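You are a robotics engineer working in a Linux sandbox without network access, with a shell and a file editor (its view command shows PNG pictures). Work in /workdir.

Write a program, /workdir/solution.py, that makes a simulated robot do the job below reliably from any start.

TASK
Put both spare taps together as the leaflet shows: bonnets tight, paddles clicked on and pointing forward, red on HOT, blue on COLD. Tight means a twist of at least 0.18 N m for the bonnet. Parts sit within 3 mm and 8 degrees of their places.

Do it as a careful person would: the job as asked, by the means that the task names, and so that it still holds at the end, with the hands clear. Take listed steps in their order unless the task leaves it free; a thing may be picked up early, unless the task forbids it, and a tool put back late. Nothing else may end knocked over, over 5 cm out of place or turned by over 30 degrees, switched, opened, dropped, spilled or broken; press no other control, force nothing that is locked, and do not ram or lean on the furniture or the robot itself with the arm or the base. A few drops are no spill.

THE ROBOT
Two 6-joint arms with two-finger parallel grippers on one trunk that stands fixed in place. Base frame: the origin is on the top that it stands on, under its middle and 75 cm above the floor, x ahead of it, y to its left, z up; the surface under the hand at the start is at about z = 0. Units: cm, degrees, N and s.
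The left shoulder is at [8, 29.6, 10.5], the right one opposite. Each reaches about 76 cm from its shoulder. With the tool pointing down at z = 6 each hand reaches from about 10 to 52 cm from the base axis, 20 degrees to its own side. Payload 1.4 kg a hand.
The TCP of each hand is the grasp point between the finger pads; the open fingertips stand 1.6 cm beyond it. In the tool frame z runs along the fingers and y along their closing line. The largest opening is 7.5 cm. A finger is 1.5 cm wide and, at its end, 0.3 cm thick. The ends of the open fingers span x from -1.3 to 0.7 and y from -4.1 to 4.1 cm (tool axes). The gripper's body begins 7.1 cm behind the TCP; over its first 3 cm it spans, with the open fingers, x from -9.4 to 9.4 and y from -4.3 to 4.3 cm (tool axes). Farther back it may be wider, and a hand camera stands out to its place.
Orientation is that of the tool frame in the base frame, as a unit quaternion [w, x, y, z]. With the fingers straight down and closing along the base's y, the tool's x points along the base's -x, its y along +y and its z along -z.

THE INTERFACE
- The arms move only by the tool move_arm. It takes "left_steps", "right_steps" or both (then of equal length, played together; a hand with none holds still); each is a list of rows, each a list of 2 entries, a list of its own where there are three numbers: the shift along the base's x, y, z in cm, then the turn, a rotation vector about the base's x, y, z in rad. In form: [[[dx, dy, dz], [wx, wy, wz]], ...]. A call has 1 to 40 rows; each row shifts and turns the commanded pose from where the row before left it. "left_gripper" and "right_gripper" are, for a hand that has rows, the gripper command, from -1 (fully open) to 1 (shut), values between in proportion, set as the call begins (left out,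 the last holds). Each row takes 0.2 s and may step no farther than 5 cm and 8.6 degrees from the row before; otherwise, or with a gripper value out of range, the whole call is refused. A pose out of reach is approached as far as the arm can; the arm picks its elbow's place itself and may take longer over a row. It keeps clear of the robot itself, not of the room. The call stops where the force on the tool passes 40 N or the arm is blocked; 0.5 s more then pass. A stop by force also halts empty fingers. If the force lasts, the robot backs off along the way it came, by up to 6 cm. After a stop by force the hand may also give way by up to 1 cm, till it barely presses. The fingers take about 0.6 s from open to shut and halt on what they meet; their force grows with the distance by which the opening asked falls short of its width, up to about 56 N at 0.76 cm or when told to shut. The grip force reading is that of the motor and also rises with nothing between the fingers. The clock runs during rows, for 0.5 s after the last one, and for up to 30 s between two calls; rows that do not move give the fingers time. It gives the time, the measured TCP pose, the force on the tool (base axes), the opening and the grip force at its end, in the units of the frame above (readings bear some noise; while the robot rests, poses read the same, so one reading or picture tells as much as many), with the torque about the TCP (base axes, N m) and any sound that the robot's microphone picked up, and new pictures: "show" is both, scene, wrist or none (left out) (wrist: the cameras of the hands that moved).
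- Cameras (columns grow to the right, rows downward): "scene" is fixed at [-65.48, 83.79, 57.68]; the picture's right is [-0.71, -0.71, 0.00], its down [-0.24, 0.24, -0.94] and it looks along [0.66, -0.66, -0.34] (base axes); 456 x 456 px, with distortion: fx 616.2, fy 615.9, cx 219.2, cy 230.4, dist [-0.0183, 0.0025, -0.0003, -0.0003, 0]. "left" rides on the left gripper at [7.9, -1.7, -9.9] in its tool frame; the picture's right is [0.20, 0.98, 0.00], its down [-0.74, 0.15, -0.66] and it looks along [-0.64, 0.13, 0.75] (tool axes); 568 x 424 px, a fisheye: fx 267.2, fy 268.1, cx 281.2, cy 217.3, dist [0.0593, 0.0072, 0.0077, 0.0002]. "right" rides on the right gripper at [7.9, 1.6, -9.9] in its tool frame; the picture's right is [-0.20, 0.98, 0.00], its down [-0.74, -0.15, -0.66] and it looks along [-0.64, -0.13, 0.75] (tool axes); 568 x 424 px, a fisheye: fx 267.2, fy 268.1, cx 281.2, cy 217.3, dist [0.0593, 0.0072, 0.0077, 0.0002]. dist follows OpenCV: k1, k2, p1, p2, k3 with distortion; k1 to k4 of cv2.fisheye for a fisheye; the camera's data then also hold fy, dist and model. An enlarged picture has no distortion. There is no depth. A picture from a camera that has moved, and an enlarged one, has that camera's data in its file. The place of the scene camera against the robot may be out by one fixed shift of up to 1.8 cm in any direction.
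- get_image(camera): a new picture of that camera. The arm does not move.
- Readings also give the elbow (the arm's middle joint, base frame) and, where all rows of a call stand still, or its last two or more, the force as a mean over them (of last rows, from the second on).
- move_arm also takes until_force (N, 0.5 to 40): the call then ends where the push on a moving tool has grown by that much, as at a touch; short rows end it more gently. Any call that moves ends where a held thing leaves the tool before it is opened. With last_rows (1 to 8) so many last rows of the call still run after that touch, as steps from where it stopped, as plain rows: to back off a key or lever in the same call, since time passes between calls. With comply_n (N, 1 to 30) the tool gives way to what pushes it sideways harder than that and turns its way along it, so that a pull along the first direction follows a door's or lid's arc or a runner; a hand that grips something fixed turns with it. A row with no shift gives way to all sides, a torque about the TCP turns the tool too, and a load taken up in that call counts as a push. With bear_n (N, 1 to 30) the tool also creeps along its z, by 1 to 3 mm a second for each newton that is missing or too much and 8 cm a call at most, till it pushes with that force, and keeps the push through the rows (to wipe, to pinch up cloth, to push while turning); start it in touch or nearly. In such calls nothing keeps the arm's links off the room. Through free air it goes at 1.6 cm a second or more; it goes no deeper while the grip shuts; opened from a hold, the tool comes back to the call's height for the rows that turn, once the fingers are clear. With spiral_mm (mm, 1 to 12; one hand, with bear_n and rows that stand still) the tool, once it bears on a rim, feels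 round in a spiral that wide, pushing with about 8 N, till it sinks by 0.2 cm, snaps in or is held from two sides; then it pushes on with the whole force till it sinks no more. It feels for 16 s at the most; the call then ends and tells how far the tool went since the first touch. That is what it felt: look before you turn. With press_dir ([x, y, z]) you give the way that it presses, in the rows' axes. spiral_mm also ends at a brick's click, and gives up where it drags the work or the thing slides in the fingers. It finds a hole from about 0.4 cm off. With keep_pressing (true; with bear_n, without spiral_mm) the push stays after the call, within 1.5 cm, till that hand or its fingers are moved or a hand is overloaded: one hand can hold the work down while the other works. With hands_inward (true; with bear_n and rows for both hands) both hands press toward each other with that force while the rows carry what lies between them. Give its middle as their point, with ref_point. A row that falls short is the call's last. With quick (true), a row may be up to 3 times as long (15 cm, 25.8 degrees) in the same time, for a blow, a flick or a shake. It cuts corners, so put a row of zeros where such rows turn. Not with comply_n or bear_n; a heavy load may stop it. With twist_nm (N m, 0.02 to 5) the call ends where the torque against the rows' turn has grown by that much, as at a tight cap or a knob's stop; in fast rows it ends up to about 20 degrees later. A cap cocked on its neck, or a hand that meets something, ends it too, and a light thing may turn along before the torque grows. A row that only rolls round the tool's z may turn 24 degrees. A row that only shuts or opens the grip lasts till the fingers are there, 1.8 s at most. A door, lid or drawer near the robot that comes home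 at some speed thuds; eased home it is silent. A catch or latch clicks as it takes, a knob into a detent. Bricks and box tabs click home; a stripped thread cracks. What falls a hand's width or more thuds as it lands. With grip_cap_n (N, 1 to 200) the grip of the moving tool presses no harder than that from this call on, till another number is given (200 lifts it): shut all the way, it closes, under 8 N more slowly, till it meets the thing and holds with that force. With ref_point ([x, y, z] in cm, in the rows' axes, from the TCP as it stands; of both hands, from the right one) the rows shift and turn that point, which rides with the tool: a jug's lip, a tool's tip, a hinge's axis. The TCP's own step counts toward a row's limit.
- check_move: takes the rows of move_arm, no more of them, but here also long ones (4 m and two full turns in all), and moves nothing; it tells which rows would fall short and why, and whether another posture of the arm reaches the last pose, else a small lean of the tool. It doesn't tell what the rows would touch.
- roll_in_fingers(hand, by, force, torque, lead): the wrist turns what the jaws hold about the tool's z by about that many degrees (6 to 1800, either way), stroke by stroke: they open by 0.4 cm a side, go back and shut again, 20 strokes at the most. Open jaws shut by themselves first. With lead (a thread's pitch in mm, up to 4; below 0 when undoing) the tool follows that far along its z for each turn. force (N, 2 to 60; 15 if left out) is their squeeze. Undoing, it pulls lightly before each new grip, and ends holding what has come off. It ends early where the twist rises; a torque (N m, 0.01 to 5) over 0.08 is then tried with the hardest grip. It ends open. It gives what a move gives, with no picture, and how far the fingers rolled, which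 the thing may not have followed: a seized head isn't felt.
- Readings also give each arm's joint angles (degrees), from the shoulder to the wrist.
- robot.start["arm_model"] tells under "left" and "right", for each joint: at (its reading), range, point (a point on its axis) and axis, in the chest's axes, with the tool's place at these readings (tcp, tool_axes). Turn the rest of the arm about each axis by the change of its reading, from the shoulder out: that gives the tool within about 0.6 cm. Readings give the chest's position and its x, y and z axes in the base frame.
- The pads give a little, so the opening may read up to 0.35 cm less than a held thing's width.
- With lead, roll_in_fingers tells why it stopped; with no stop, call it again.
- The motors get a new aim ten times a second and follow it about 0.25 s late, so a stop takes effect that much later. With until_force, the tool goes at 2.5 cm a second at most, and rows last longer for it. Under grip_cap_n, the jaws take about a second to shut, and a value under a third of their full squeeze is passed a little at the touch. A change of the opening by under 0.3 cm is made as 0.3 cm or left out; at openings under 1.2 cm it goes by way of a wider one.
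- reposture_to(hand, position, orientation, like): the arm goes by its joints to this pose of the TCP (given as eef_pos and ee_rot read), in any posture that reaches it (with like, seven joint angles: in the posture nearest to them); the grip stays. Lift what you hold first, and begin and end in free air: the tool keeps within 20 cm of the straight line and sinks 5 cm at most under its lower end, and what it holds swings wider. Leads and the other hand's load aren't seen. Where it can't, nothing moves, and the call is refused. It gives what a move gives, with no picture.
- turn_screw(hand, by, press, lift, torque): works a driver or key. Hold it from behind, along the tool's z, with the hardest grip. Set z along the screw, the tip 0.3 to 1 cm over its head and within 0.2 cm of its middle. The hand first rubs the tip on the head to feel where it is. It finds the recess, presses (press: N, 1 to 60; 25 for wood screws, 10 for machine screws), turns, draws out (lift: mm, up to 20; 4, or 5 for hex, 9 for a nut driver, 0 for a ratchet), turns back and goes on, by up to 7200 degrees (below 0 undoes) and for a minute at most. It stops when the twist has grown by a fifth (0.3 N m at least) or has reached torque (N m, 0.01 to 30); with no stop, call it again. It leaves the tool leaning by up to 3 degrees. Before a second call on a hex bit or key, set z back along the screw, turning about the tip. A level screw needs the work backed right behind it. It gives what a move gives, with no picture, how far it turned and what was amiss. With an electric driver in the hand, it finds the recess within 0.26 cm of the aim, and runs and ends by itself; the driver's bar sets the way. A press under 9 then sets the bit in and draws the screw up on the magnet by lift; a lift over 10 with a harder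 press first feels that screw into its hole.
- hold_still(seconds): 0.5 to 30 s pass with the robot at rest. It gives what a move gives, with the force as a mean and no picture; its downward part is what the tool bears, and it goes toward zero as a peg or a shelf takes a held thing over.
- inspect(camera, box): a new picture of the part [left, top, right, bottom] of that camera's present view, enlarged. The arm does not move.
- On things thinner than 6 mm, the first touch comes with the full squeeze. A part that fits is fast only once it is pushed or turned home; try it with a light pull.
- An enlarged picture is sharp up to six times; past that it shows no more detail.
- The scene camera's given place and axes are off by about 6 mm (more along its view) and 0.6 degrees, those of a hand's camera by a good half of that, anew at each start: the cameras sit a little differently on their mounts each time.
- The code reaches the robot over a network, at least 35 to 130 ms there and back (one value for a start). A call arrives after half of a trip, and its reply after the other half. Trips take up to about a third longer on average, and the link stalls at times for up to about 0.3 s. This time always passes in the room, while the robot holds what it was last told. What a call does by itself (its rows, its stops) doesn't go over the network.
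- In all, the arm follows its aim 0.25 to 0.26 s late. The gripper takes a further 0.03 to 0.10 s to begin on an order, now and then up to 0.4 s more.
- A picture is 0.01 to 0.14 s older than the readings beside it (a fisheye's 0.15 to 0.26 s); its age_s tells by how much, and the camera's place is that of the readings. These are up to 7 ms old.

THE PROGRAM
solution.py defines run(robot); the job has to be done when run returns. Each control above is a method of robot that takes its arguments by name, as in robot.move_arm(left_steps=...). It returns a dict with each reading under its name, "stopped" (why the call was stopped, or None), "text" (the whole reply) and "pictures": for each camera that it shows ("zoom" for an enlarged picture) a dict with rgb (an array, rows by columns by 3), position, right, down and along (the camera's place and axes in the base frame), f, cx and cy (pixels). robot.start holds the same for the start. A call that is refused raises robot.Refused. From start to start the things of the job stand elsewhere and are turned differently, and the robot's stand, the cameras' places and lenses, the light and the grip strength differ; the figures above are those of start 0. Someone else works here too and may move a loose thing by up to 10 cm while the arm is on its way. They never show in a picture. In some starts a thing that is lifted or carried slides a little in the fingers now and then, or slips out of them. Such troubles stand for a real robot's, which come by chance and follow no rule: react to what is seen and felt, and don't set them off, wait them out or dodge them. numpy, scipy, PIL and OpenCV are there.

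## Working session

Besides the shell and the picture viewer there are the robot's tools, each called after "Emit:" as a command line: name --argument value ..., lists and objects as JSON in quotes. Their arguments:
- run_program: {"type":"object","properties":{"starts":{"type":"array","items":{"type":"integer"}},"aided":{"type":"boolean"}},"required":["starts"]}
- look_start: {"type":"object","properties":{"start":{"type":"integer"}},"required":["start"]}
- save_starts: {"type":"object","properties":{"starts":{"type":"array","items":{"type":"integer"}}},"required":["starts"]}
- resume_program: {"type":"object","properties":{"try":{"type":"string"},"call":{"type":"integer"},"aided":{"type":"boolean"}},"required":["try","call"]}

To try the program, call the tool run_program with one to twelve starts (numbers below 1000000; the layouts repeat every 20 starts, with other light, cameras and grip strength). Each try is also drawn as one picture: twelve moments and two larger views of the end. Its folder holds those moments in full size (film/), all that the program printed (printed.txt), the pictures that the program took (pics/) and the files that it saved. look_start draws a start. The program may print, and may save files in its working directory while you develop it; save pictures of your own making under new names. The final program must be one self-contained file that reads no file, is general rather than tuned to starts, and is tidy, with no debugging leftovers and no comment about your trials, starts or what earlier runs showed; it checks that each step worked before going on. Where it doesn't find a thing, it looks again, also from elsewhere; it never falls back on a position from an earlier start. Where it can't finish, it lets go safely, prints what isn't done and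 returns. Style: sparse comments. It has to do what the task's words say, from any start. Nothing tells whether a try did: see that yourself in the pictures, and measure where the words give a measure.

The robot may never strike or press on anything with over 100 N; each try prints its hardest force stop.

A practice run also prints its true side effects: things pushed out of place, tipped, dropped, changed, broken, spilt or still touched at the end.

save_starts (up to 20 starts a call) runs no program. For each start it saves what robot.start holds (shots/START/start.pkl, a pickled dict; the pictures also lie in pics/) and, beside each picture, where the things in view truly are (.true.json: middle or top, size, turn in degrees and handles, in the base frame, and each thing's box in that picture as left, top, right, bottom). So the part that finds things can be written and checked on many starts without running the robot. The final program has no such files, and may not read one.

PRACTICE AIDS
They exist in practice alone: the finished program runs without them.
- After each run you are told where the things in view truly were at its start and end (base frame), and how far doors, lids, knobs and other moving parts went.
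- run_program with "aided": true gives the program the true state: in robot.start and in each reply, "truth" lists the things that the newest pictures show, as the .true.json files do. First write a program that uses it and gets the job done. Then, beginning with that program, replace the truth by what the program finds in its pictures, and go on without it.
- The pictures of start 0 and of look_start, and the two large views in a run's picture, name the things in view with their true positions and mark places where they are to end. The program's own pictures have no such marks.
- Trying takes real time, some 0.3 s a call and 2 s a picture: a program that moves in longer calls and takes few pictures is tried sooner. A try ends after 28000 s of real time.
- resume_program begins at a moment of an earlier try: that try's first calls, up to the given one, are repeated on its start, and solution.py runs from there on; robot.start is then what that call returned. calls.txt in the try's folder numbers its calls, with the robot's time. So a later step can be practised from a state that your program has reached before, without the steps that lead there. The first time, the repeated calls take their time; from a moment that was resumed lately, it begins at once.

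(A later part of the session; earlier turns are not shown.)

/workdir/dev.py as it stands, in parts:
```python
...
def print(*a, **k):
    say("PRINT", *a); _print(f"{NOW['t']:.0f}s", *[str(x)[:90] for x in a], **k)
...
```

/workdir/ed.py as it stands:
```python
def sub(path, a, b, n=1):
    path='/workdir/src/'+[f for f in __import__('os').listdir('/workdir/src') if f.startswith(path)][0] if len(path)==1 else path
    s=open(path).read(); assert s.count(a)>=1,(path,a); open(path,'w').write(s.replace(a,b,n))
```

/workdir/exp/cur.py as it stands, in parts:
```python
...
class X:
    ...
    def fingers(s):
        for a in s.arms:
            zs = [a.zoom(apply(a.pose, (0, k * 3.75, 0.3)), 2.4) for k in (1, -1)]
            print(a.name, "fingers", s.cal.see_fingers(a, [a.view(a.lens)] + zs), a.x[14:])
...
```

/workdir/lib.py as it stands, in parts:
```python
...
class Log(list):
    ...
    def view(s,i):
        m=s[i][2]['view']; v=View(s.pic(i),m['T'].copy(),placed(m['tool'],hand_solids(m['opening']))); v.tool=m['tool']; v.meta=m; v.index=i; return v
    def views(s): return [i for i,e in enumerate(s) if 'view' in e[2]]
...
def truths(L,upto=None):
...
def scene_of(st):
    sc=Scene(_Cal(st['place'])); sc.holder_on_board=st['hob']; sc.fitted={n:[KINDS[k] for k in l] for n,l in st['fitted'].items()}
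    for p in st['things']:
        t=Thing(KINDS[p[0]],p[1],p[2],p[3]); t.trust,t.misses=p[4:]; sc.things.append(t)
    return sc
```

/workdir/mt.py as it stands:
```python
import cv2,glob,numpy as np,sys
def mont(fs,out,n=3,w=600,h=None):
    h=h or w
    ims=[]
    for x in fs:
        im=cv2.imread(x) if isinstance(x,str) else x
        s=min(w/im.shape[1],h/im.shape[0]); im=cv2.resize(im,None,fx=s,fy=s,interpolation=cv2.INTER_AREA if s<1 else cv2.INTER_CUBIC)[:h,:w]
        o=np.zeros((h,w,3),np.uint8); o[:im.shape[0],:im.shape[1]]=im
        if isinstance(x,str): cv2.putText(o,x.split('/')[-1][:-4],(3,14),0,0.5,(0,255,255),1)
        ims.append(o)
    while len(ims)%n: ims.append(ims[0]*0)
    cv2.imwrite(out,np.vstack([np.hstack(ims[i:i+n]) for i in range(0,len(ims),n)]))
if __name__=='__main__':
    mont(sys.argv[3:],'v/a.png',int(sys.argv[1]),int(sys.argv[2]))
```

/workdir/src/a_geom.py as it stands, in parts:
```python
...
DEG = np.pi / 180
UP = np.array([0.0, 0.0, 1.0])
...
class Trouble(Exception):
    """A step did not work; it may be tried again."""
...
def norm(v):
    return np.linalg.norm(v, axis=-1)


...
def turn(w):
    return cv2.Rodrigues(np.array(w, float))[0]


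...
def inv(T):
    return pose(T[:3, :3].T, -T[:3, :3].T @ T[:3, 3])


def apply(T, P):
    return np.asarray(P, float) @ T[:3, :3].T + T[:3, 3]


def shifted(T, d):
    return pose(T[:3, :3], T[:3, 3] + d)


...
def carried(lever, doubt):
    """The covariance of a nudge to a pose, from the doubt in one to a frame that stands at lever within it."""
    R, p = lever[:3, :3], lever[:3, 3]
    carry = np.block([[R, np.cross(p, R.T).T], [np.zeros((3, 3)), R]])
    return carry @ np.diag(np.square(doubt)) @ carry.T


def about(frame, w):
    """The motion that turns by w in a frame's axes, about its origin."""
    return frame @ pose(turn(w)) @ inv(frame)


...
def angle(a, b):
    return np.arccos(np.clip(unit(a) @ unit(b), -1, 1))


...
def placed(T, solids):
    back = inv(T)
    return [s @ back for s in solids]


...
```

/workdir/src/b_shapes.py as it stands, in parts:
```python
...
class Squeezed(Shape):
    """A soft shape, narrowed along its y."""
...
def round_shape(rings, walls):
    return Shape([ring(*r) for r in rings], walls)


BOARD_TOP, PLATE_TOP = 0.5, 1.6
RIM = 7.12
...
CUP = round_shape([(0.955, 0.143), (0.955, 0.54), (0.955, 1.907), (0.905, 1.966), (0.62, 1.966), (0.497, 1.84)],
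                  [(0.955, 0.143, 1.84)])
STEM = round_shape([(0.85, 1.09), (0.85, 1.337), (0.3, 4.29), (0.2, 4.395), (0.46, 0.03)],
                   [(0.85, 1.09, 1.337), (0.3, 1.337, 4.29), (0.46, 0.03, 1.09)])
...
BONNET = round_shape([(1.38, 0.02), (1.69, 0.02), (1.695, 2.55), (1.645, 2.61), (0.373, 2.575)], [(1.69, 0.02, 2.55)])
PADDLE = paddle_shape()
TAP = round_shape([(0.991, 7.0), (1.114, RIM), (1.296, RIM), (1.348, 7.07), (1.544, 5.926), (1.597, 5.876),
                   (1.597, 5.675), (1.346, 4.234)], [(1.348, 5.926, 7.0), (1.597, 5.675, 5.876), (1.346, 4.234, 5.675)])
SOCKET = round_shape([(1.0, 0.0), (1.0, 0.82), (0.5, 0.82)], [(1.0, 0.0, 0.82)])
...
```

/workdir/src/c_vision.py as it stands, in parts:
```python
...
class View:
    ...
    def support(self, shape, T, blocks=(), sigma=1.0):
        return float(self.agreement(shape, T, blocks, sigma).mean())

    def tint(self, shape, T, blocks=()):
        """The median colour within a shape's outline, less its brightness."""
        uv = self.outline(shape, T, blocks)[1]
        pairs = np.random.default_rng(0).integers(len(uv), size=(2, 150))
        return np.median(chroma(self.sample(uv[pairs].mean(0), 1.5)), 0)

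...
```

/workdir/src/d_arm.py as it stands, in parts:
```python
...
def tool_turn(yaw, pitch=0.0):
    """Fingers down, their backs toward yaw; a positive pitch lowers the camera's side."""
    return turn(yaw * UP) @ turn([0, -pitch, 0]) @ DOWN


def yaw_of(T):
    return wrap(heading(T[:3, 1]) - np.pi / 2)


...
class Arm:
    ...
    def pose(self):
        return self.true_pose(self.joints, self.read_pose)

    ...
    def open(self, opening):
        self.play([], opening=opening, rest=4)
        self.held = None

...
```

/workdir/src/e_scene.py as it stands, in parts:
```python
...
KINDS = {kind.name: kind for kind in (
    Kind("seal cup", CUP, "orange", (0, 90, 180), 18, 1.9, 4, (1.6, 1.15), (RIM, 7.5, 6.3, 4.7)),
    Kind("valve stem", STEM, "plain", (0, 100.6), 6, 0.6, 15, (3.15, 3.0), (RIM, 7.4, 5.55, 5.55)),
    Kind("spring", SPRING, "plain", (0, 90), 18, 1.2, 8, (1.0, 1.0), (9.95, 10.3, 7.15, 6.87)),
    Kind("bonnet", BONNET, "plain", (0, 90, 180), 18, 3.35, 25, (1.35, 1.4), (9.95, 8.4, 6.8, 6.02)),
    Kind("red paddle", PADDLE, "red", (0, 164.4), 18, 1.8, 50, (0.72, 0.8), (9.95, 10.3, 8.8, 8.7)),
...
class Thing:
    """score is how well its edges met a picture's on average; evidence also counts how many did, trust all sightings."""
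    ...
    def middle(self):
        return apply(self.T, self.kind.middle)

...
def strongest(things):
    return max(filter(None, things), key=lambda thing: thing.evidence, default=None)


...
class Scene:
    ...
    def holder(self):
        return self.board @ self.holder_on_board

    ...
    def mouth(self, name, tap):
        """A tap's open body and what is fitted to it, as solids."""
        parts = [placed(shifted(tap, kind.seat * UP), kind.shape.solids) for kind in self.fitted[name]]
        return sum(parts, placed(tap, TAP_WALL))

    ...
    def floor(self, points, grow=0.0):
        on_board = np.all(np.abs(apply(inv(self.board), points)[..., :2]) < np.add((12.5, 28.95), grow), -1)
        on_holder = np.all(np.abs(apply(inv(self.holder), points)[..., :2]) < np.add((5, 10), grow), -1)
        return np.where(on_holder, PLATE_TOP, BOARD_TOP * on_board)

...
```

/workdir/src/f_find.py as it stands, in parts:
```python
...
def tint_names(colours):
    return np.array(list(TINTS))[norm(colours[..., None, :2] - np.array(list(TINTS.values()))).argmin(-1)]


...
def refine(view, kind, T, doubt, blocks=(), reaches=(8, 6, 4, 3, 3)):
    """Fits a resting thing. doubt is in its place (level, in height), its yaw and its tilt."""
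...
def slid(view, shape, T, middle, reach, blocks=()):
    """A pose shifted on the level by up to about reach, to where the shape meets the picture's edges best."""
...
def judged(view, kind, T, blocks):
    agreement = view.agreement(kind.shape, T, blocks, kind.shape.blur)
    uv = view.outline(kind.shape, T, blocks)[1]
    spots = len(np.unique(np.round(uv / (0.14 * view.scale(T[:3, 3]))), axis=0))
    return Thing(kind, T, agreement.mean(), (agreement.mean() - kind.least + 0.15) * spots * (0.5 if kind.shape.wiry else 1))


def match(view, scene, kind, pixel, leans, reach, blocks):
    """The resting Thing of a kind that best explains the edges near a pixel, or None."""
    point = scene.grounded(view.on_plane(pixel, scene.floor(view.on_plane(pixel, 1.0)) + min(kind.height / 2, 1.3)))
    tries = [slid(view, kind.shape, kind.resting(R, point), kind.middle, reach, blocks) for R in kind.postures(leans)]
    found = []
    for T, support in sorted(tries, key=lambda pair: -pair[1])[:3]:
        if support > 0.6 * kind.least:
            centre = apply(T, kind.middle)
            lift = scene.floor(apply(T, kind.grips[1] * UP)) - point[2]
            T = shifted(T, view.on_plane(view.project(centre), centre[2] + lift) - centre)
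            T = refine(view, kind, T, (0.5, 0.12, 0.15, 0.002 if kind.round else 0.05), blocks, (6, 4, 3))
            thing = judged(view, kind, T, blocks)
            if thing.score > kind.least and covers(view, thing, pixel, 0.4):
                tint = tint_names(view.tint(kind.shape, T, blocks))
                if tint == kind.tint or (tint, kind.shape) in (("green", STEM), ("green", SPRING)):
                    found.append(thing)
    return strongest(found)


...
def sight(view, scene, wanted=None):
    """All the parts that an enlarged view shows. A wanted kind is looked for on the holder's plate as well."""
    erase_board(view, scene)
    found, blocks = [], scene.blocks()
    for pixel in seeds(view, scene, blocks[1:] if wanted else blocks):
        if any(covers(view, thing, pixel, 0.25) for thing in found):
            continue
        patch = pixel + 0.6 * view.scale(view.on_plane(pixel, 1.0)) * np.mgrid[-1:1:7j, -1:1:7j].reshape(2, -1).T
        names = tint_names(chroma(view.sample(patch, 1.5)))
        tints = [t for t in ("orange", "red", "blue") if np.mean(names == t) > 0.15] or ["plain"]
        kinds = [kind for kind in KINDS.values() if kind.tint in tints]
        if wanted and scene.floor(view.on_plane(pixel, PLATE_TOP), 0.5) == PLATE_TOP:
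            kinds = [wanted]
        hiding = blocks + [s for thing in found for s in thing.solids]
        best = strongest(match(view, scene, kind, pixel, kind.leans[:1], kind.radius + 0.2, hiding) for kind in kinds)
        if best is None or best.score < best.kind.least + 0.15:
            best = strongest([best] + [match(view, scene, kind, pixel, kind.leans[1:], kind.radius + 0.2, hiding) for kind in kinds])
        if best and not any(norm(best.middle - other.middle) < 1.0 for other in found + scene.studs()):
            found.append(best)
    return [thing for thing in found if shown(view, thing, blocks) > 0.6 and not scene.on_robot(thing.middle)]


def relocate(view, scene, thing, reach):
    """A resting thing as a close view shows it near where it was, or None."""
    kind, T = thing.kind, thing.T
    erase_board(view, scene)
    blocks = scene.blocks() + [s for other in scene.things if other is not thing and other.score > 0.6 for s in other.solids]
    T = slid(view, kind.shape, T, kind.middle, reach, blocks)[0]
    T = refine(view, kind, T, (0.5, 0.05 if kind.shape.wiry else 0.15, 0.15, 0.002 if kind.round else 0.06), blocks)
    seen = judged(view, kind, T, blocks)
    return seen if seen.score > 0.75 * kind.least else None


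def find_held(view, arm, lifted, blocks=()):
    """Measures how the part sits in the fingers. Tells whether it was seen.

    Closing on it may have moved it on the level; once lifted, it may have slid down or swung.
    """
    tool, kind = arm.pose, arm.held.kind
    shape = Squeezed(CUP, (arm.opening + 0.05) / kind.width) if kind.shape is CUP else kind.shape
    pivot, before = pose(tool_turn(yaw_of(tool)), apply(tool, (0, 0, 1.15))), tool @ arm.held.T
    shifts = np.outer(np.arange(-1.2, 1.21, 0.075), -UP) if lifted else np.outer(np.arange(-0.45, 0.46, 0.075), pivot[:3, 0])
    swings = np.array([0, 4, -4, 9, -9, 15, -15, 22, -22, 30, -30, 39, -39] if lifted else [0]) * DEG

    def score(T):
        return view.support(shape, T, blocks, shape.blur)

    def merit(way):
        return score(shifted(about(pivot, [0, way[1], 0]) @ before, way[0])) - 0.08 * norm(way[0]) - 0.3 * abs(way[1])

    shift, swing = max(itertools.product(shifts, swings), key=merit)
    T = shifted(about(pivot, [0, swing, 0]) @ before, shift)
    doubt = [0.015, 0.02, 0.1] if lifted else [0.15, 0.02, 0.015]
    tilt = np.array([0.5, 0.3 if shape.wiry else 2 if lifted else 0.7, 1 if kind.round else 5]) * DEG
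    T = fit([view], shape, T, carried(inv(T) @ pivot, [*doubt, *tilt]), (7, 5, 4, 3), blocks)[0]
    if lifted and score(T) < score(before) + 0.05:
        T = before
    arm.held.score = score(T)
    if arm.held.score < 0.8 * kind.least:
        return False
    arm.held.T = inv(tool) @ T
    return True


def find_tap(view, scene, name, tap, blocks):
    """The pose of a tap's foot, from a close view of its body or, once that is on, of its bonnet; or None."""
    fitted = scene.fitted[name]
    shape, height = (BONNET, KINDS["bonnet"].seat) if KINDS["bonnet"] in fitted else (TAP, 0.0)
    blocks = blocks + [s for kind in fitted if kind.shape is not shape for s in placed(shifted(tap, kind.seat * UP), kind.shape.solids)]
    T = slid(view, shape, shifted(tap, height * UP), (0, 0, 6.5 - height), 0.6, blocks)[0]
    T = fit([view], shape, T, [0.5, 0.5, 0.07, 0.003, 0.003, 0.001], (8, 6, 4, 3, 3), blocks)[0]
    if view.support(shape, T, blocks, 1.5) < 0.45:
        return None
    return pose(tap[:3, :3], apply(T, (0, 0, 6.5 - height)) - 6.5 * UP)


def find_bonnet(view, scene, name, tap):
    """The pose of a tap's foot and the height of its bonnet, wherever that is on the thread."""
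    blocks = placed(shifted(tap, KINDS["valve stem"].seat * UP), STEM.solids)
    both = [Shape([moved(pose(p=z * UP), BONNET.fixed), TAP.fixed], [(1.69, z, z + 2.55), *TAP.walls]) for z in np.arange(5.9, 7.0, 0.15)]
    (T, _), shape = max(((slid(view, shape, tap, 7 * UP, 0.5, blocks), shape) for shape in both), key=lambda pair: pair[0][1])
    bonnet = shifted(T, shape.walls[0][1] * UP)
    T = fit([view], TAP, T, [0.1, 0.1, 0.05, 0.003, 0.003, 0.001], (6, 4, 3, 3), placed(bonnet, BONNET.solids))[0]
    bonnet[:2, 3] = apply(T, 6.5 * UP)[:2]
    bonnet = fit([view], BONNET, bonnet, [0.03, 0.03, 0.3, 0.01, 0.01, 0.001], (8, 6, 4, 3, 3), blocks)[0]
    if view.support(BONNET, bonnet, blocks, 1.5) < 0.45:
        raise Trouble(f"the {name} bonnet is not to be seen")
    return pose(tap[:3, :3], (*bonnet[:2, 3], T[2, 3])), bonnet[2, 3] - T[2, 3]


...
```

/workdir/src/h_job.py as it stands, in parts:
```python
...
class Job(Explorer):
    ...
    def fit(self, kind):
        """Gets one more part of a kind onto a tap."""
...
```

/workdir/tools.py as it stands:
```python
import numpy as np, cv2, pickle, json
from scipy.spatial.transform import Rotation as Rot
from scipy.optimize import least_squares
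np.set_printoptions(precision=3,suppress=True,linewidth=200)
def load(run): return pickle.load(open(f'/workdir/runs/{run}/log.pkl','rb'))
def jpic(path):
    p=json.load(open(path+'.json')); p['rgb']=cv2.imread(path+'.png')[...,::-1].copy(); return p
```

```bash
cd /workdir; cp -r src old/src_019; cat ed.py; python3 - <<'E'
from ed import sub
s=open('src/f_find.py').read()
a=s.index('def find_held('); b=s.index('def find_tap(')
s=s[:a]+'''def find_held(view, arm, lifted, blocks=()):
    """Measures how the part sits in the fingers. Tells whether it was seen.

    Closing on it may have moved it on the level; once lifted, it may have slid down or swung.
    Its size in the picture tells its distance, except for the spring's.
    """
    tool, kind = arm.pose, arm.held.kind
    shape = Squeezed(CUP, (arm.opening + 0.04) / kind.width) if kind.shape is CUP else kind.shape
    pivot, before = pose(tool_turn(yaw_of(tool)), apply(tool, (0, 0, 1.15))), tool @ arm.held.T
    doubt = [0.15, 0.02, 0.15] if not shape.wiry else [0.015, 0.02, 0.1] if lifted else [0.15, 0.02, 0.015]
    tilt = np.array([0.5, 0.3 if shape.wiry else 2 if lifted else 0.7, 1 if kind.round else 5]) * DEG

    def score(T, blur=shape.blur):
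        return view.support(shape, T, blocks, blur)

    def fitted(T, reaches):
        return fit([view], shape, T, carried(inv(T) @ pivot, [*doubt, *tilt]), reaches, blocks)[0]

    found = [before if lifted and shape.wiry else fitted(before, (7, 5, 4, 3))]
    if shape.wiry or not lifted or score(found[0]) < arm.held.score - 0.06:
        shifts = np.outer(np.arange(-1.2, 1.21, 0.075), UP) if lifted else np.outer(np.arange(-0.45, 0.46, 0.075), pivot[:3, 0])
        swings = np.array([0, 4, -4, 9, -9, 15, -15, 22, -22, 30, -30, 39, -39] if lifted else [0]) * DEG
        ways = [(shifted(about(pivot, [0, swing, 0]) @ before, shift), 0.08 * norm(shift) + 0.3 * abs(swing))
                for shift in shifts for swing in swings]
        ways.sort(key=lambda way: way[1] - score(way[0], shape.blur if shape.wiry else 3.0))
        found += [fitted(T, (7, 5, 4, 3)) for T, _ in ways[:1]] if shape.wiry else [
            fitted(fitted(T, (14, 10, 7)), (5, 4, 3)) for T, _ in ways[:3]]
    T = max(found, key=lambda T: score(T) + 0.04 * (lifted and T is found[0]))
    if score(T) < 0.8 * kind.least:
        return False
    arm.held.T, arm.held.score = inv(tool) @ T, score(T)
    return True


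'''+s[b:]
a=s.index('def find_bonnet(')
s=s[:a]+'''def find_bonnet(view, name, tap):
    """The pose of a tap's foot and the height of its bonnet, wherever that is on the thread."""
    blocks = placed(shifted(tap, KINDS["valve stem"].seat * UP), STEM.solids)
    tries = [slid(view, BONNET, shifted(tap, z * UP), 1.3 * UP, 0.5, blocks) for z in np.arange(6.0, 7.0, 0.15)]
    T = max(tries, key=lambda pair: pair[1])[0]
    T = fit([view], BONNET, T, [0.3, 0.3, 0.3, 0.005, 0.005, 0.001], (8, 6, 4, 3, 3), blocks)[0]
    if view.support(BONNET, T, blocks, 1.5) < 0.45:
        raise Trouble(f"the {name} bonnet is not to be seen")
    return pose(tap[:3, :3], (*apply(T, 1.3 * UP)[:2], 0)), T[2, 3]


def find_on_tap(view, scene, kind, name, tap):
    """A part of a kind that sits on a tap, upright or askew, or None."""
    blocks, wiry = scene.mouth(name, tap), kind.shape.wiry
    askew = [turn(a * UP) @ [t * DEG, 0, 0] for t in (10, 20, 30, 40) for a in np.arange(12) * np.pi / 6]
    found = []
    for tilts, step, least in (([np.zeros(3)], 0.15, kind.least), (askew, 0.4, 0.5)):
        feet = [tap @ pose(turn(np.pi * UP), z * UP) for z in np.arange(kind.seat, kind.entry + 0.1, step)]
        poses = [about(shifted(T, kind.middle[2] * UP), tilt) @ T for T in feet for tilt in tilts]
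        tries = [slid(view, kind.shape, T, kind.middle, 0.2 if len(tilts) == 1 else 0.4, blocks) for T in poses]
        tries = [judged(view, kind, T, blocks) for T, _ in sorted(tries, key=lambda pair: -pair[1])[:12]]
        for thing in sorted(tries, key=lambda thing: -thing.evidence)[:3]:
            doubt = (0.1, 0.1, 0.15, 0.01) if wiry else (0.15, 0.15, 0.15, 0.03 if len(tilts) == 1 else 0.1)
            seen = judged(view, kind, refine(view, kind, thing.T, doubt, blocks, (12, 8, 6, 4, 3)[2 * wiry:]), blocks)
            if seen.score > least and tint_names(view.tint(kind.shape, seen.T, blocks)) == kind.tint:
                found.append(seen)
        if found and (wiry or strongest(found).score > 0.7):
            break
    return strongest(found)
'''
open('src/f_find.py','w').write(s)
sub('f','0.002 if kind.round else 0.05), blocks, (6, 4, 3))','0.002 if kind.round else 0.05), blocks, (12, 9, 6, 4, 3)[2 * kind.round:])')
sub('f','''        if best and not any(norm(best.middle''','''        if best and scene.floor(best.middle) == PLATE_TOP and best.score < best.kind.least + 0.17:
            continue
        if best and not any(norm(best.middle''')
sub('f','(0.5, 0.05 if kind.shape.wiry else 0.15, 0.15','(0.5, 0.05 if kind.shape.wiry else 0.2, 0.15')
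sub('b','''TAP = round_shape([(0.991, 7.0), (1.114, RIM), (1.296, RIM), (1.348, 7.07), (1.544, 5.926), (1.597, 5.876),
                   (1.597, 5.675), (1.346, 4.234)], [(1.348, 5.926, 7.0), (1.597, 5.675, 5.876), (1.346, 4.234, 5.675)])''','''TAP = round_shape([(0.993, 7.0), (1.116, RIM), (1.299, RIM), (1.351, 7.07), (1.548, 5.926), (1.601, 5.876),
                   (1.601, 5.675), (1.349, 4.234)], [(1.351, 5.926, 7.0), (1.601, 5.675, 5.876), (1.349, 4.234, 5.675)])''')
E
cat > t37.py <<'E'
from lib import *
import sys,types,time
np.set_printoptions(precision=1,suppress=True,linewidth=200)
def tr(L,i):
    t=L[i][2].get('truth') or []
    if isinstance(t,dict): t=sum((v['things'] if isinstance(v,dict) else v for v in t.values()),[])
    return t
E={}; t0=time.time()
for run in sys.argv[2:]:
  L=Log(run); TR=truths(L); hy=TR['tap holder'][0]['centre']; held=None; tap=None; prev=None
  for i in L.views():
    m=L[i][2]['view']; d=dict(m['drawn'])
    if not m['held']: held=None; tap=None; prev=(i,m,d); continue
    k=m['held'][0]; K=KINDS[k]
    if k not in d or len([1 for n,_ in m['drawn'] if n!='tap'])>1 or norm((inv(m['tool'])@d[k])[:3,3])>6: continue
    v=L.view(i); sc=scene_of(m['state']); lifted=held is not None; blocks=()
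    if not lifted:
        H=m['held'][1].copy()
        if k in prev[2]: p=apply(inv(v.tool)@prev[2][k],K.middle)-apply(H,K.middle); H=shifted(H,p*[1,0,1])
        held=Thing(K,H)
    name='HOT' if (v.tool[1,3]>sc.holder[1,3]) else 'COLD'
    inmouth='tap' not in d and tap is not None and norm((d[k]-tap)[:2,3])<1
    if inmouth: blocks=sc.mouth(name,tap)
    arm=types.SimpleNamespace(pose=v.tool,held=held,opening=m['opening'])
    ok=find_held(v,arm,lifted,blocks); T=v.tool@held.T; mid=apply(T,K.middle)
    if 'tap' in d:
        tap=find_tap(v,sc,name,shifted(d['tap'],-d['tap'][2,3]*UP),placed(T,K.shape.solids))
        if tap is None: print(run,i,'no tap'); continue
    elif not inmouth:
        tap=None
        if not ok: print(run,i,k,'not seen')
        continue
    c=min((x for x in tr(L,i) if x['name']==k),key=lambda x:norm(np.array(x['centre'])-mid),default=None)
    if c is None: continue
    ax=np.array([hy[0]-.215,hy[1]+5*(1 if name=='HOT' else -1),0])
    e=((mid-tap[:3,3])-(np.array(c['centre'])-ax))@tool_turn(yaw_of(v.tool))*10; tilt=angle(T[:3,2],UP)/DEG
    if not ok or sys.argv[1]=='v' or norm(e[:2])>2 or abs(tilt-c['tilt'])>3: print(run[-3:],i,k[-6:],'mouth' if inmouth else '',ok,'sc %.2f'%held.score,e,'tilt %.0f'%tilt,c['tilt'],flush=True)
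    E.setdefault((k[-6:],inmouth),[]).append(np.r_[e,tap[2,3]*10])
for k,e in E.items(): print(k,len(e),np.mean(e,0),np.std(e,0))
print(time.time()-t0)
E
(timeout 570 python3 t37.py q 019_start20{0,1,2,4} > v/o1.txt 2>&1 &  timeout 570 python3 t37.py q 019_start206 019_start21{2,4,8} > v/o2.txt 2>&1; wait); cat v/o1.txt v/o2.txt
```

```text
def sub(path, a, b, n=1):
    path='/workdir/src/'+[f for f in __import__('os').listdir('/workdir/src') if f.startswith(path)][0] if len(path)==1 else path
    s=open(path).read(); assert s.count(a)>=1,(path,a); open(path,'w').write(s.replace(a,b,n))
200 70 al cup mouth True sc 0.78 [-2.6  0.2  1. ] tilt 6 7
201 97 al cup mouth True sc 0.69 [-0.  -0.2  1.1] tilt 18 22
201 196 al cup mouth True sc 0.74 [-2.1  0.5 -0.9] tilt 21 22
202 135 al cup mouth True sc 0.57 [-2.   0.9  0.2] tilt 0 0
202 303 spring  True sc 0.55 [-2.2  0.   1.2] tilt 1 1
('al cup', False) 77 [-0.4  0.  -0.5 -0.1] [0.4 0.3 0.4 0.3]
('al cup', np.True_) 25 [-0.6 -0.1 -0.3 -0.1] [0.8 0.7 0.7 0.3]
('e stem', False) 19 [ 0.1 -0.  -1.2 -0. ] [0.3 0.2 0.4 0.3]
('e stem', np.True_) 6 [ 0.2 -0.  -1.4 -0.1] [0.3 0.4 0.3 0.3]
('spring', False) 26 [-0.8  0.   0.9  0. ] [0.7 0.3 0.5 0.3]
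('spring', np.True_) 8 [-0.8  0.1  1.2  0.1] [0.5 0.5 0.6 0.3]
('bonnet', False) 20 [0.  0.  0.  0.2] [0.3 0.3 0.4 0.2]
('bonnet', np.True_) 6 [ 0.1 -0.1  0.2  0.2] [0.4 0.3 0.3 0.1]
('paddle', False) 5 [-0.6 -0.2  0.8  0.3] [0.2 0.5 0.3 0.2]
('paddle', np.True_) 5 [-0.3 -0.4  0.6  0.3] [0.9 0.6 0.3 0.2]
113.99198603630066
212 73 al cup mouth True sc 0.74 [-2.   0.8  0.5] tilt 22 23
212 245 spring mouth True sc 0.65 [-1.1 -0.2  1.2] tilt 4 0
212 299 spring mouth True sc 0.65 [-1.3  0.5  1.8] tilt 4 0
('al cup', False) 64 [-0.5  0.1 -0.5 -0.1] [0.5 0.3 0.4 0.2]
('al cup', np.True_) 19 [-0.8  0.2 -0.2 -0.2] [0.7 0.5 0.8 0.3]
('e stem', False) 30 [-0.  -0.  -1.  -0.1] [0.3 0.3 0.5 0.2]
('e stem', np.True_) 8 [ 0.1  0.  -1.1 -0.2] [0.5 0.6 0.3 0.2]
('spring', False) 25 [-0.5  0.1  0.9 -0. ] [0.8 0.2 1.  0.2]
('spring', np.True_) 8 [-0.5  0.2  0.9  0. ] [0.8 0.6 1.4 0.3]
('bonnet', False) 26 [-0.1  0.1 -0.1  0. ] [0.3 0.3 0.3 0.2]
('bonnet', np.True_) 8 [-0.1  0.2 -0.2  0.1] [0.5 0.6 0.4 0.2]
('paddle', False) 6 [-0.6  0.1  0.5  0.3] [0.7 0.4 0.3 0.2]
('paddle', np.True_) 6 [-0.   0.1  0.4  0.3] [0.6 0.7 0.5 0.2]
101.53106594085693
```

```bash
cd /workdir && ls && wc -l src/*.py && cat src/a_geom.py src/b_shapes.py
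```

```text
base0.py
build.py
calls.py
crop.py
dev.py
ed.py
exp
fake.py
lay.py
lib.py
mf.py
mt.py
old
ov.py
pics
runs
sh.py
shots
shz.py
solution.py
src
start0
survey.py
sv.pkl
svl.py
t10.py
t11.py
t12.py
t13.py
t14.py
t15.py
t16.py
t17.py
t18.py
t19.py
t20.py
t21.py
t22.py
t23.py
t24.py
t25.py
t26.py
t27.py
t28.py
t29.py
t3.py
t30.py
t31.py
t32.py
t33.py
t34.py
t35.py
t36.py
t37.py
t4.py
t5.py
t6.py
t7.py
t8.py
t9.py
tools.py
v
  149 src/a_geom.py
  160 src/b_shapes.py
  219 src/c_vision.py
  356 src/d_arm.py
  179 src/e_scene.py
  212 src/f_find.py
  229 src/g_plan.py
  475 src/h_job.py
 1979 total
"""Puts the two spare taps together: cups, stems, springs, bonnets, paddles. Units: cm, N, rad."""
import collections
import functools
import itertools

import cv2
import numpy as np
from scipy.spatial import ConvexHull, cKDTree
from scipy.spatial.transform import Rotation

DEG = np.pi / 180
UP = np.array([0.0, 0.0, 1.0])
DOWN = np.diag([-1.0, 1.0, -1.0])
SIDE = {"left": 1, "right": -1}


class Trouble(Exception):
    """A step did not work; it may be tried again."""


# ---------------------------------------------------------------- geometry

def norm(v):
    return np.linalg.norm(v, axis=-1)


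def unit(v):
    v = np.asarray(v, float)
    return v / np.maximum(norm(v), 1e-12)[..., None]


def wrap(a):
    return (a + np.pi) % (2 * np.pi) - np.pi


def turn(w):
    return cv2.Rodrigues(np.array(w, float))[0]


def rotvec(R):
    return Rotation.from_matrix(R).as_rotvec()


def pose(R=None, p=(0, 0, 0)):
    T = np.eye(4)
    if R is not None:
        T[:3, :3] = R
    T[:3, 3] = p
    return T


def inv(T):
    return pose(T[:3, :3].T, -T[:3, :3].T @ T[:3, 3])


def apply(T, P):
    return np.asarray(P, float) @ T[:3, :3].T + T[:3, 3]


def shifted(T, d):
    return pose(T[:3, :3], T[:3, 3] + d)


def nudged(T, x):
    return T @ pose(turn(x[3:]), x[:3])


def gap(A, B):
    """The x for which nudged(A, x) is B."""
    D = inv(A) @ B
    return np.r_[D[:3, 3], rotvec(D[:3, :3])]


def carried(lever, doubt):
    """The covariance of a nudge to a pose, from the doubt in one to a frame that stands at lever within it."""
    R, p = lever[:3, :3], lever[:3, 3]
    carry = np.block([[R, np.cross(p, R.T).T], [np.zeros((3, 3)), R]])
    return carry @ np.diag(np.square(doubt)) @ carry.T


def about(frame, w):
    """The motion that turns by w in a frame's axes, about its origin."""
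    return frame @ pose(turn(w)) @ inv(frame)


def between(start, goal):
    """Poses along the straight way to a goal."""
    d, w = goal[:3, 3] - start[:3, 3], rotvec(goal[:3, :3] @ start[:3, :3].T)
    n = int(max(norm(d) / 1.5, norm(w) / (6 * DEG))) + 1
    return [pose(turn(w * t) @ start[:3, :3], start[:3, 3] + d * t) for t in np.arange(1, n + 1) / n]


def heading(v):
    return np.arctan2(v[1], v[0])


def angle(a, b):
    return np.arccos(np.clip(unit(a) @ unit(b), -1, 1))


def align(a, b):
    """The smallest rotation that takes direction a to b."""
    return turn(unit(np.cross(a, b)) * angle(a, b))


def hull(points):
    """A convex solid as rows of face planes."""
    return np.unique(np.round(ConvexHull(points).equations, 6), axis=0)


def box(x0, x1, y0, y1, z0, z1):
    return hull(list(itertools.product((x0, x1), (y0, y1), (z0, z1))))


def cylinder(r, z0, z1, x=0.0, y=0.0):
    a = np.arange(20) * np.pi / 10
    wall = np.c_[np.cos(a), np.sin(a), 0 * a, -r * 0.99 - x * np.cos(a) - y * np.sin(a)]
    return np.vstack([wall, [0, 0, 1, -z1], [0, 0, -1, z0]])


def placed(T, solids):
    back = inv(T)
    return [s @ back for s in solids]


def clearance(points, solids):
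    return min(((points @ s[:, :3].T + s[:, 3]).max(1).min() for s in solids), default=99.0)


def crossings(points, eye, solids, grow):
    """For each solid, grown by a margin, which points have it between them and the eye."""
    planes, firsts = np.vstack(solids), np.cumsum([0] + [len(s) for s in solids[:-1]])
    a = planes[:, :3] @ points.T + planes[:, 3:] - grow
    b = (planes[:, :3] @ eye + planes[:, 3] - grow)[:, None]
    t = a / np.where(np.abs(a - b) < 1e-9, 1e-9, a - b)
    enter, leave = np.where(b <= a, t, 0).clip(0), np.where(b > a, t, 1).clip(None, 1)
    if len(solids) == 1:
        return (enter.max(0) < leave.min(0))[None]
    return np.maximum.reduceat(enter, firsts) < np.minimum.reduceat(leave, firsts)


def hidden(points, eye, solids, grow):
    out = np.zeros(len(points), bool)
    if len(solids) > 3 and len(points):
        middle = points.mean(0)
        solids = itertools.compress(solids, crossings(middle[None], eye, solids, grow + norm(points - middle).max())[:, 0])
    for solid in solids:
        out |= crossings(points, eye, [solid], grow)[0]
    return out

# ---------------------------------------------------------------- shapes
# An edge sample is a row of point, tangent and kind. The side that is lighter, redder or bluer
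# lies to the left of the tangent. A TEXTURE sample has a sure direction but no sure place.

LIGHT, RED, BLUE, ANY, TEXTURE = range(5)


def line(a, b, n, kind=ANY):
    a, b = np.array(a, float), np.array(b, float)
    t = 0.04 + 0.92 * (np.arange(n) + 0.5) / n
    return np.c_[a + t[:, None] * (b - a), np.tile(unit(b - a), (n, 1)), np.full(n, kind)]


def chain(corners, step, kind=ANY):
    corners = np.array(corners, float)
    return np.vstack([line(a, b, int(norm(b - a) / step) + 1, kind) for a, b in zip(corners, corners[1:])])


def rectangle(x0, x1, y0, y1, z, step, kind):
    return chain([(x0, y0, z), (x1, y0, z), (x1, y1, z), (x0, y1, z), (x0, y0, z)], step, kind)


def ring(r, z, step=0.12, kind=ANY, way=1):
    n = int(2 * np.pi * r / step)
    a = np.arange(n) * 2 * np.pi / n
    c, s = np.cos(a), np.sin(a)
    return np.c_[r * c, r * s, z + 0 * a, -way * s, way * c, 0 * a, np.full(n, kind)]


def moved(T, edges):
    return np.c_[apply(T, edges[:, :3]), edges[:, 3:6] @ T[:3, :3].T, edges[:, 6]]


class Shape:
    """Fixed edges, round walls (radius, foot, top) about z, and further solids."""
    wiry, blur = False, 1.5

    def __init__(self, edges, walls=(), solids=()):
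        self.fixed = np.vstack(edges)
        self.walls = walls
        self.solids = [cylinder(*w) for w in walls] + list(solids)

    def edges(self, eye):
        found = [self.fixed]
        far = np.hypot(eye[0], eye[1])
        for r, z0, z1 in self.walls:
            if far > 1.5 * r:
                for a in heading(eye) + np.array([1, -1]) * np.arccos(r / far):
                    x, y = r * np.cos(a), r * np.sin(a)
                    found.append(chain([(x, y, z0), (x, y, z1)], 0.12))
        found = np.vstack(found)
        return found[~hidden(found[:, :3], eye, self.solids, -0.025)]


class Coil(Shape):
    """Wire wound about z: a texture on its outside, and on its inside where that shows through an end."""
    wiry, blur = True, 1.0

    def __init__(self, outer, inner, length):
        turns = np.linspace(0.1, length - 0.08, 8)
        super().__init__([ring(outer, z, 0.12, ANY if z in turns[[0, -1]] else TEXTURE) for z in turns]
                         + [ring(inner + 0.04, z) for z in (0.02, length)], [(outer, turns[0], turns[-1])])
        self.lining, self.inner, self.length = np.vstack([ring(inner, z, 0.12, TEXTURE) for z in turns]), inner, length

    def edges(self, eye):
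        sight = eye - self.lining[:, :3]
        exits = self.lining[:, :3] + sight * ((np.clip(eye[2], 0, self.length) - self.lining[:, 2]) / sight[:, 2])[:, None]
        return np.vstack([super().edges(eye), self.lining[norm(exits[:, :2]) < self.inner - 0.03]])


class Squeezed(Shape):
    """A soft shape, narrowed along its y."""

    def __init__(self, shape, share):
        self.shape, self.scale = shape, np.array([1, min(share, 1), 1])

    def edges(self, eye):
        found = self.shape.edges(eye / self.scale)
        return np.c_[found[:, :3] * self.scale, unit(found[:, 3:6] * self.scale), found[:, 6]]


class Landmarks(Shape):
    """The board's outline and some marks on it, sampled evenly as seen from the eye."""

    def edges(self, eye):
        outline = BOARD.copy()
        outline[((eye - outline[:, :3]) * np.cross(UP, outline[:, 3:6])).sum(1) > 0, 2] = 0.05
        found = np.vstack([outline, self.fixed])
        sight = found[:, :3] - eye
        span = MARK_STEP * norm(np.cross(found[:, 3:6], unit(sight))) / norm(sight)
        found = found[np.diff(np.floor(np.cumsum(span) / 0.022), prepend=0) > 0]
        return found[~hidden(found[:, :3], eye, self.solids, -0.025)]


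def round_shape(rings, walls):
    return Shape([ring(*r) for r in rings], walls)


BOARD_TOP, PLATE_TOP = 0.5, 1.6
RIM = 7.12
TAPS = {"HOT": np.array([-0.215, 5.0, 0]), "COLD": np.array([-0.215, -5.0, 0])}
HOLDER_SOLIDS = [box(-5, 5, -10, 10, 0, PLATE_TOP - 0.08), box(2.9, 3.8, -8.5, 8.5, 0, 5.85)] + [
    solid for x, y, _ in TAPS.values()
    for solid in (cylinder(1.35, 4.2, RIM, x, y), cylinder(1.65, 5.75, 6.05, x, y),
                  cylinder(0.55, 2.6, 4.2, x, y), box(x, 3, y - 0.7, y + 0.7, 4.2, 5.6))]
TAP_WALL = [solid for a in np.arange(12) * np.pi / 6 for solid in placed(pose(turn(a * UP)), [box(1.05, 1.3, -0.35, 0.35, 4.2, 7.05)])]
MARK_STEP = 0.2
LABELS = np.vstack([rectangle(-4.595, -2.765, 2.19, 7.795, PLATE_TOP, MARK_STEP, RED),
                    rectangle(-4.595, -2.765, -7.795, -2.19, PLATE_TOP, MARK_STEP, BLUE)])
BOARD = rectangle(-12.445, 12.47, 28.915, -28.915, 0.4, MARK_STEP, LIGHT)
TAG = rectangle(-12.075, -10.85, -6.0, 6.0, BOARD_TOP, MARK_STEP, LIGHT)

FINGER = np.array([(0.70, 0.30, 1.35), (0.74, 0.757, -1.31), (0.78, 2.22, -4.85),
                   (0.65, 0.0, 1.45), (-0.58, -0.035, 1.26), (-4.31, 0.15, -3.06)])
FINGER_PARTS = [
    [(0.66, 0, 1.55), (0.68, 0.28, 1.55), (-0.56, 0, 1.55), (-0.56, 0.28, 1.55),
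     (0.74, 0.03, -1.3), (0.74, 0.76, -1.3), (-2.85, 0.08, -1.3), (-2.85, 0.6, -1.3)],
    [(0.74, 0.03, -1.3), (0.74, 0.76, -1.3), (-2.85, 0.08, -1.3), (-2.85, 0.6, -1.3),
     (0.78, 0.2, -4.85), (0.78, 2.22, -4.85), (-6.2, 0.2, -4.85), (-6.2, 1.2, -4.85)],
    [(0.8, 0.2, -4.85), (0.8, 2.3, -4.85), (-6.2, 0.2, -4.0), (-9.4, 0.2, -4.85), (-9.4, 0.8, -4.85),
     (0.8, 0.2, -7.1), (0.8, 2.3, -7.1), (-9.4, 0.2, -6), (-9.4, 0.8, -6)]]
FINGER_SOLIDS = {s: [hull(np.array(p) * [1, s, 1]) for p in FINGER_PARTS] for s in (1, -1)}
PALM = box(-9.4, 1.1, -4.5, 4.5, -10, -5.8)


def hand_solids(opening):
    return [PALM] + [solid for s in (1, -1) for solid in placed(pose(p=(0, s * opening / 2, 0)), FINGER_SOLIDS[s])]


def finger_outline(opening):
    """The outline of the open fingers as the hand's own camera sees it."""
    found = []
    for s in (1, -1):
        tip, kink, root, pad, heel, back = (FINGER + [0, opening / 2, 0]) * [1, s, 1]
        for corners in ((tip, kink, root), (back, heel, pad)):
            found.append(chain(corners[::s], 0.12, LIGHT))
        found.append(line(*[pad + [0, s * 0.02, 0], pad + [0, s * 0.08, 0]][::s], 4, LIGHT))
    return Shape(found)


def paddle_shape():
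    top = np.array([(0.6, -0.6, 1.38), (2.6, -1.7, 1.0), (4.99, -1.385, 0.43),
                    (4.99, 1.385, 0.43), (2.6, 1.7, 1.0), (0.6, 0.6, 1.38)])
    low = top - 0.37 * UP
    edges = [ring(0.9, 0.108), ring(0.9, 1.5), ring(0.8, 1.6), chain(top, 0.14), chain(low, 0.14), chain(top[[1, 4]], 0.2)]
    return Shape(edges, [(0.9, 0.108, 1.5)], [hull(np.vstack([top[i], low[i]])) for i in ([0, 1, 4, 5], [1, 2, 3, 4])])


CUP = round_shape([(0.955, 0.143), (0.955, 0.54), (0.955, 1.907), (0.905, 1.966), (0.62, 1.966), (0.497, 1.84)],
                  [(0.955, 0.143, 1.84)])
STEM = round_shape([(0.85, 1.09), (0.85, 1.337), (0.3, 4.29), (0.2, 4.395), (0.46, 0.03)],
                   [(0.85, 1.09, 1.337), (0.3, 1.337, 4.29), (0.46, 0.03, 1.09)])
SPRING = Coil(0.595, 0.46, 1.42)
BONNET = round_shape([(1.38, 0.02), (1.69, 0.02), (1.695, 2.55), (1.645, 2.61), (0.373, 2.575)], [(1.69, 0.02, 2.55)])
PADDLE = paddle_shape()
TAP = round_shape([(0.993, 7.0), (1.116, RIM), (1.299, RIM), (1.351, 7.07), (1.548, 5.926), (1.601, 5.876),
                   (1.601, 5.675), (1.349, 4.234)], [(1.351, 5.926, 7.0), (1.601, 5.675, 5.876), (1.349, 4.234, 5.675)])
SOCKET = round_shape([(1.0, 0.0), (1.0, 0.82), (0.5, 0.82)], [(1.0, 0.0, 0.82)])
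PEG = round_shape([(0.3, 0.0), (0.3, 0.6)], [(0.3, 0.0, 0.6)])
```

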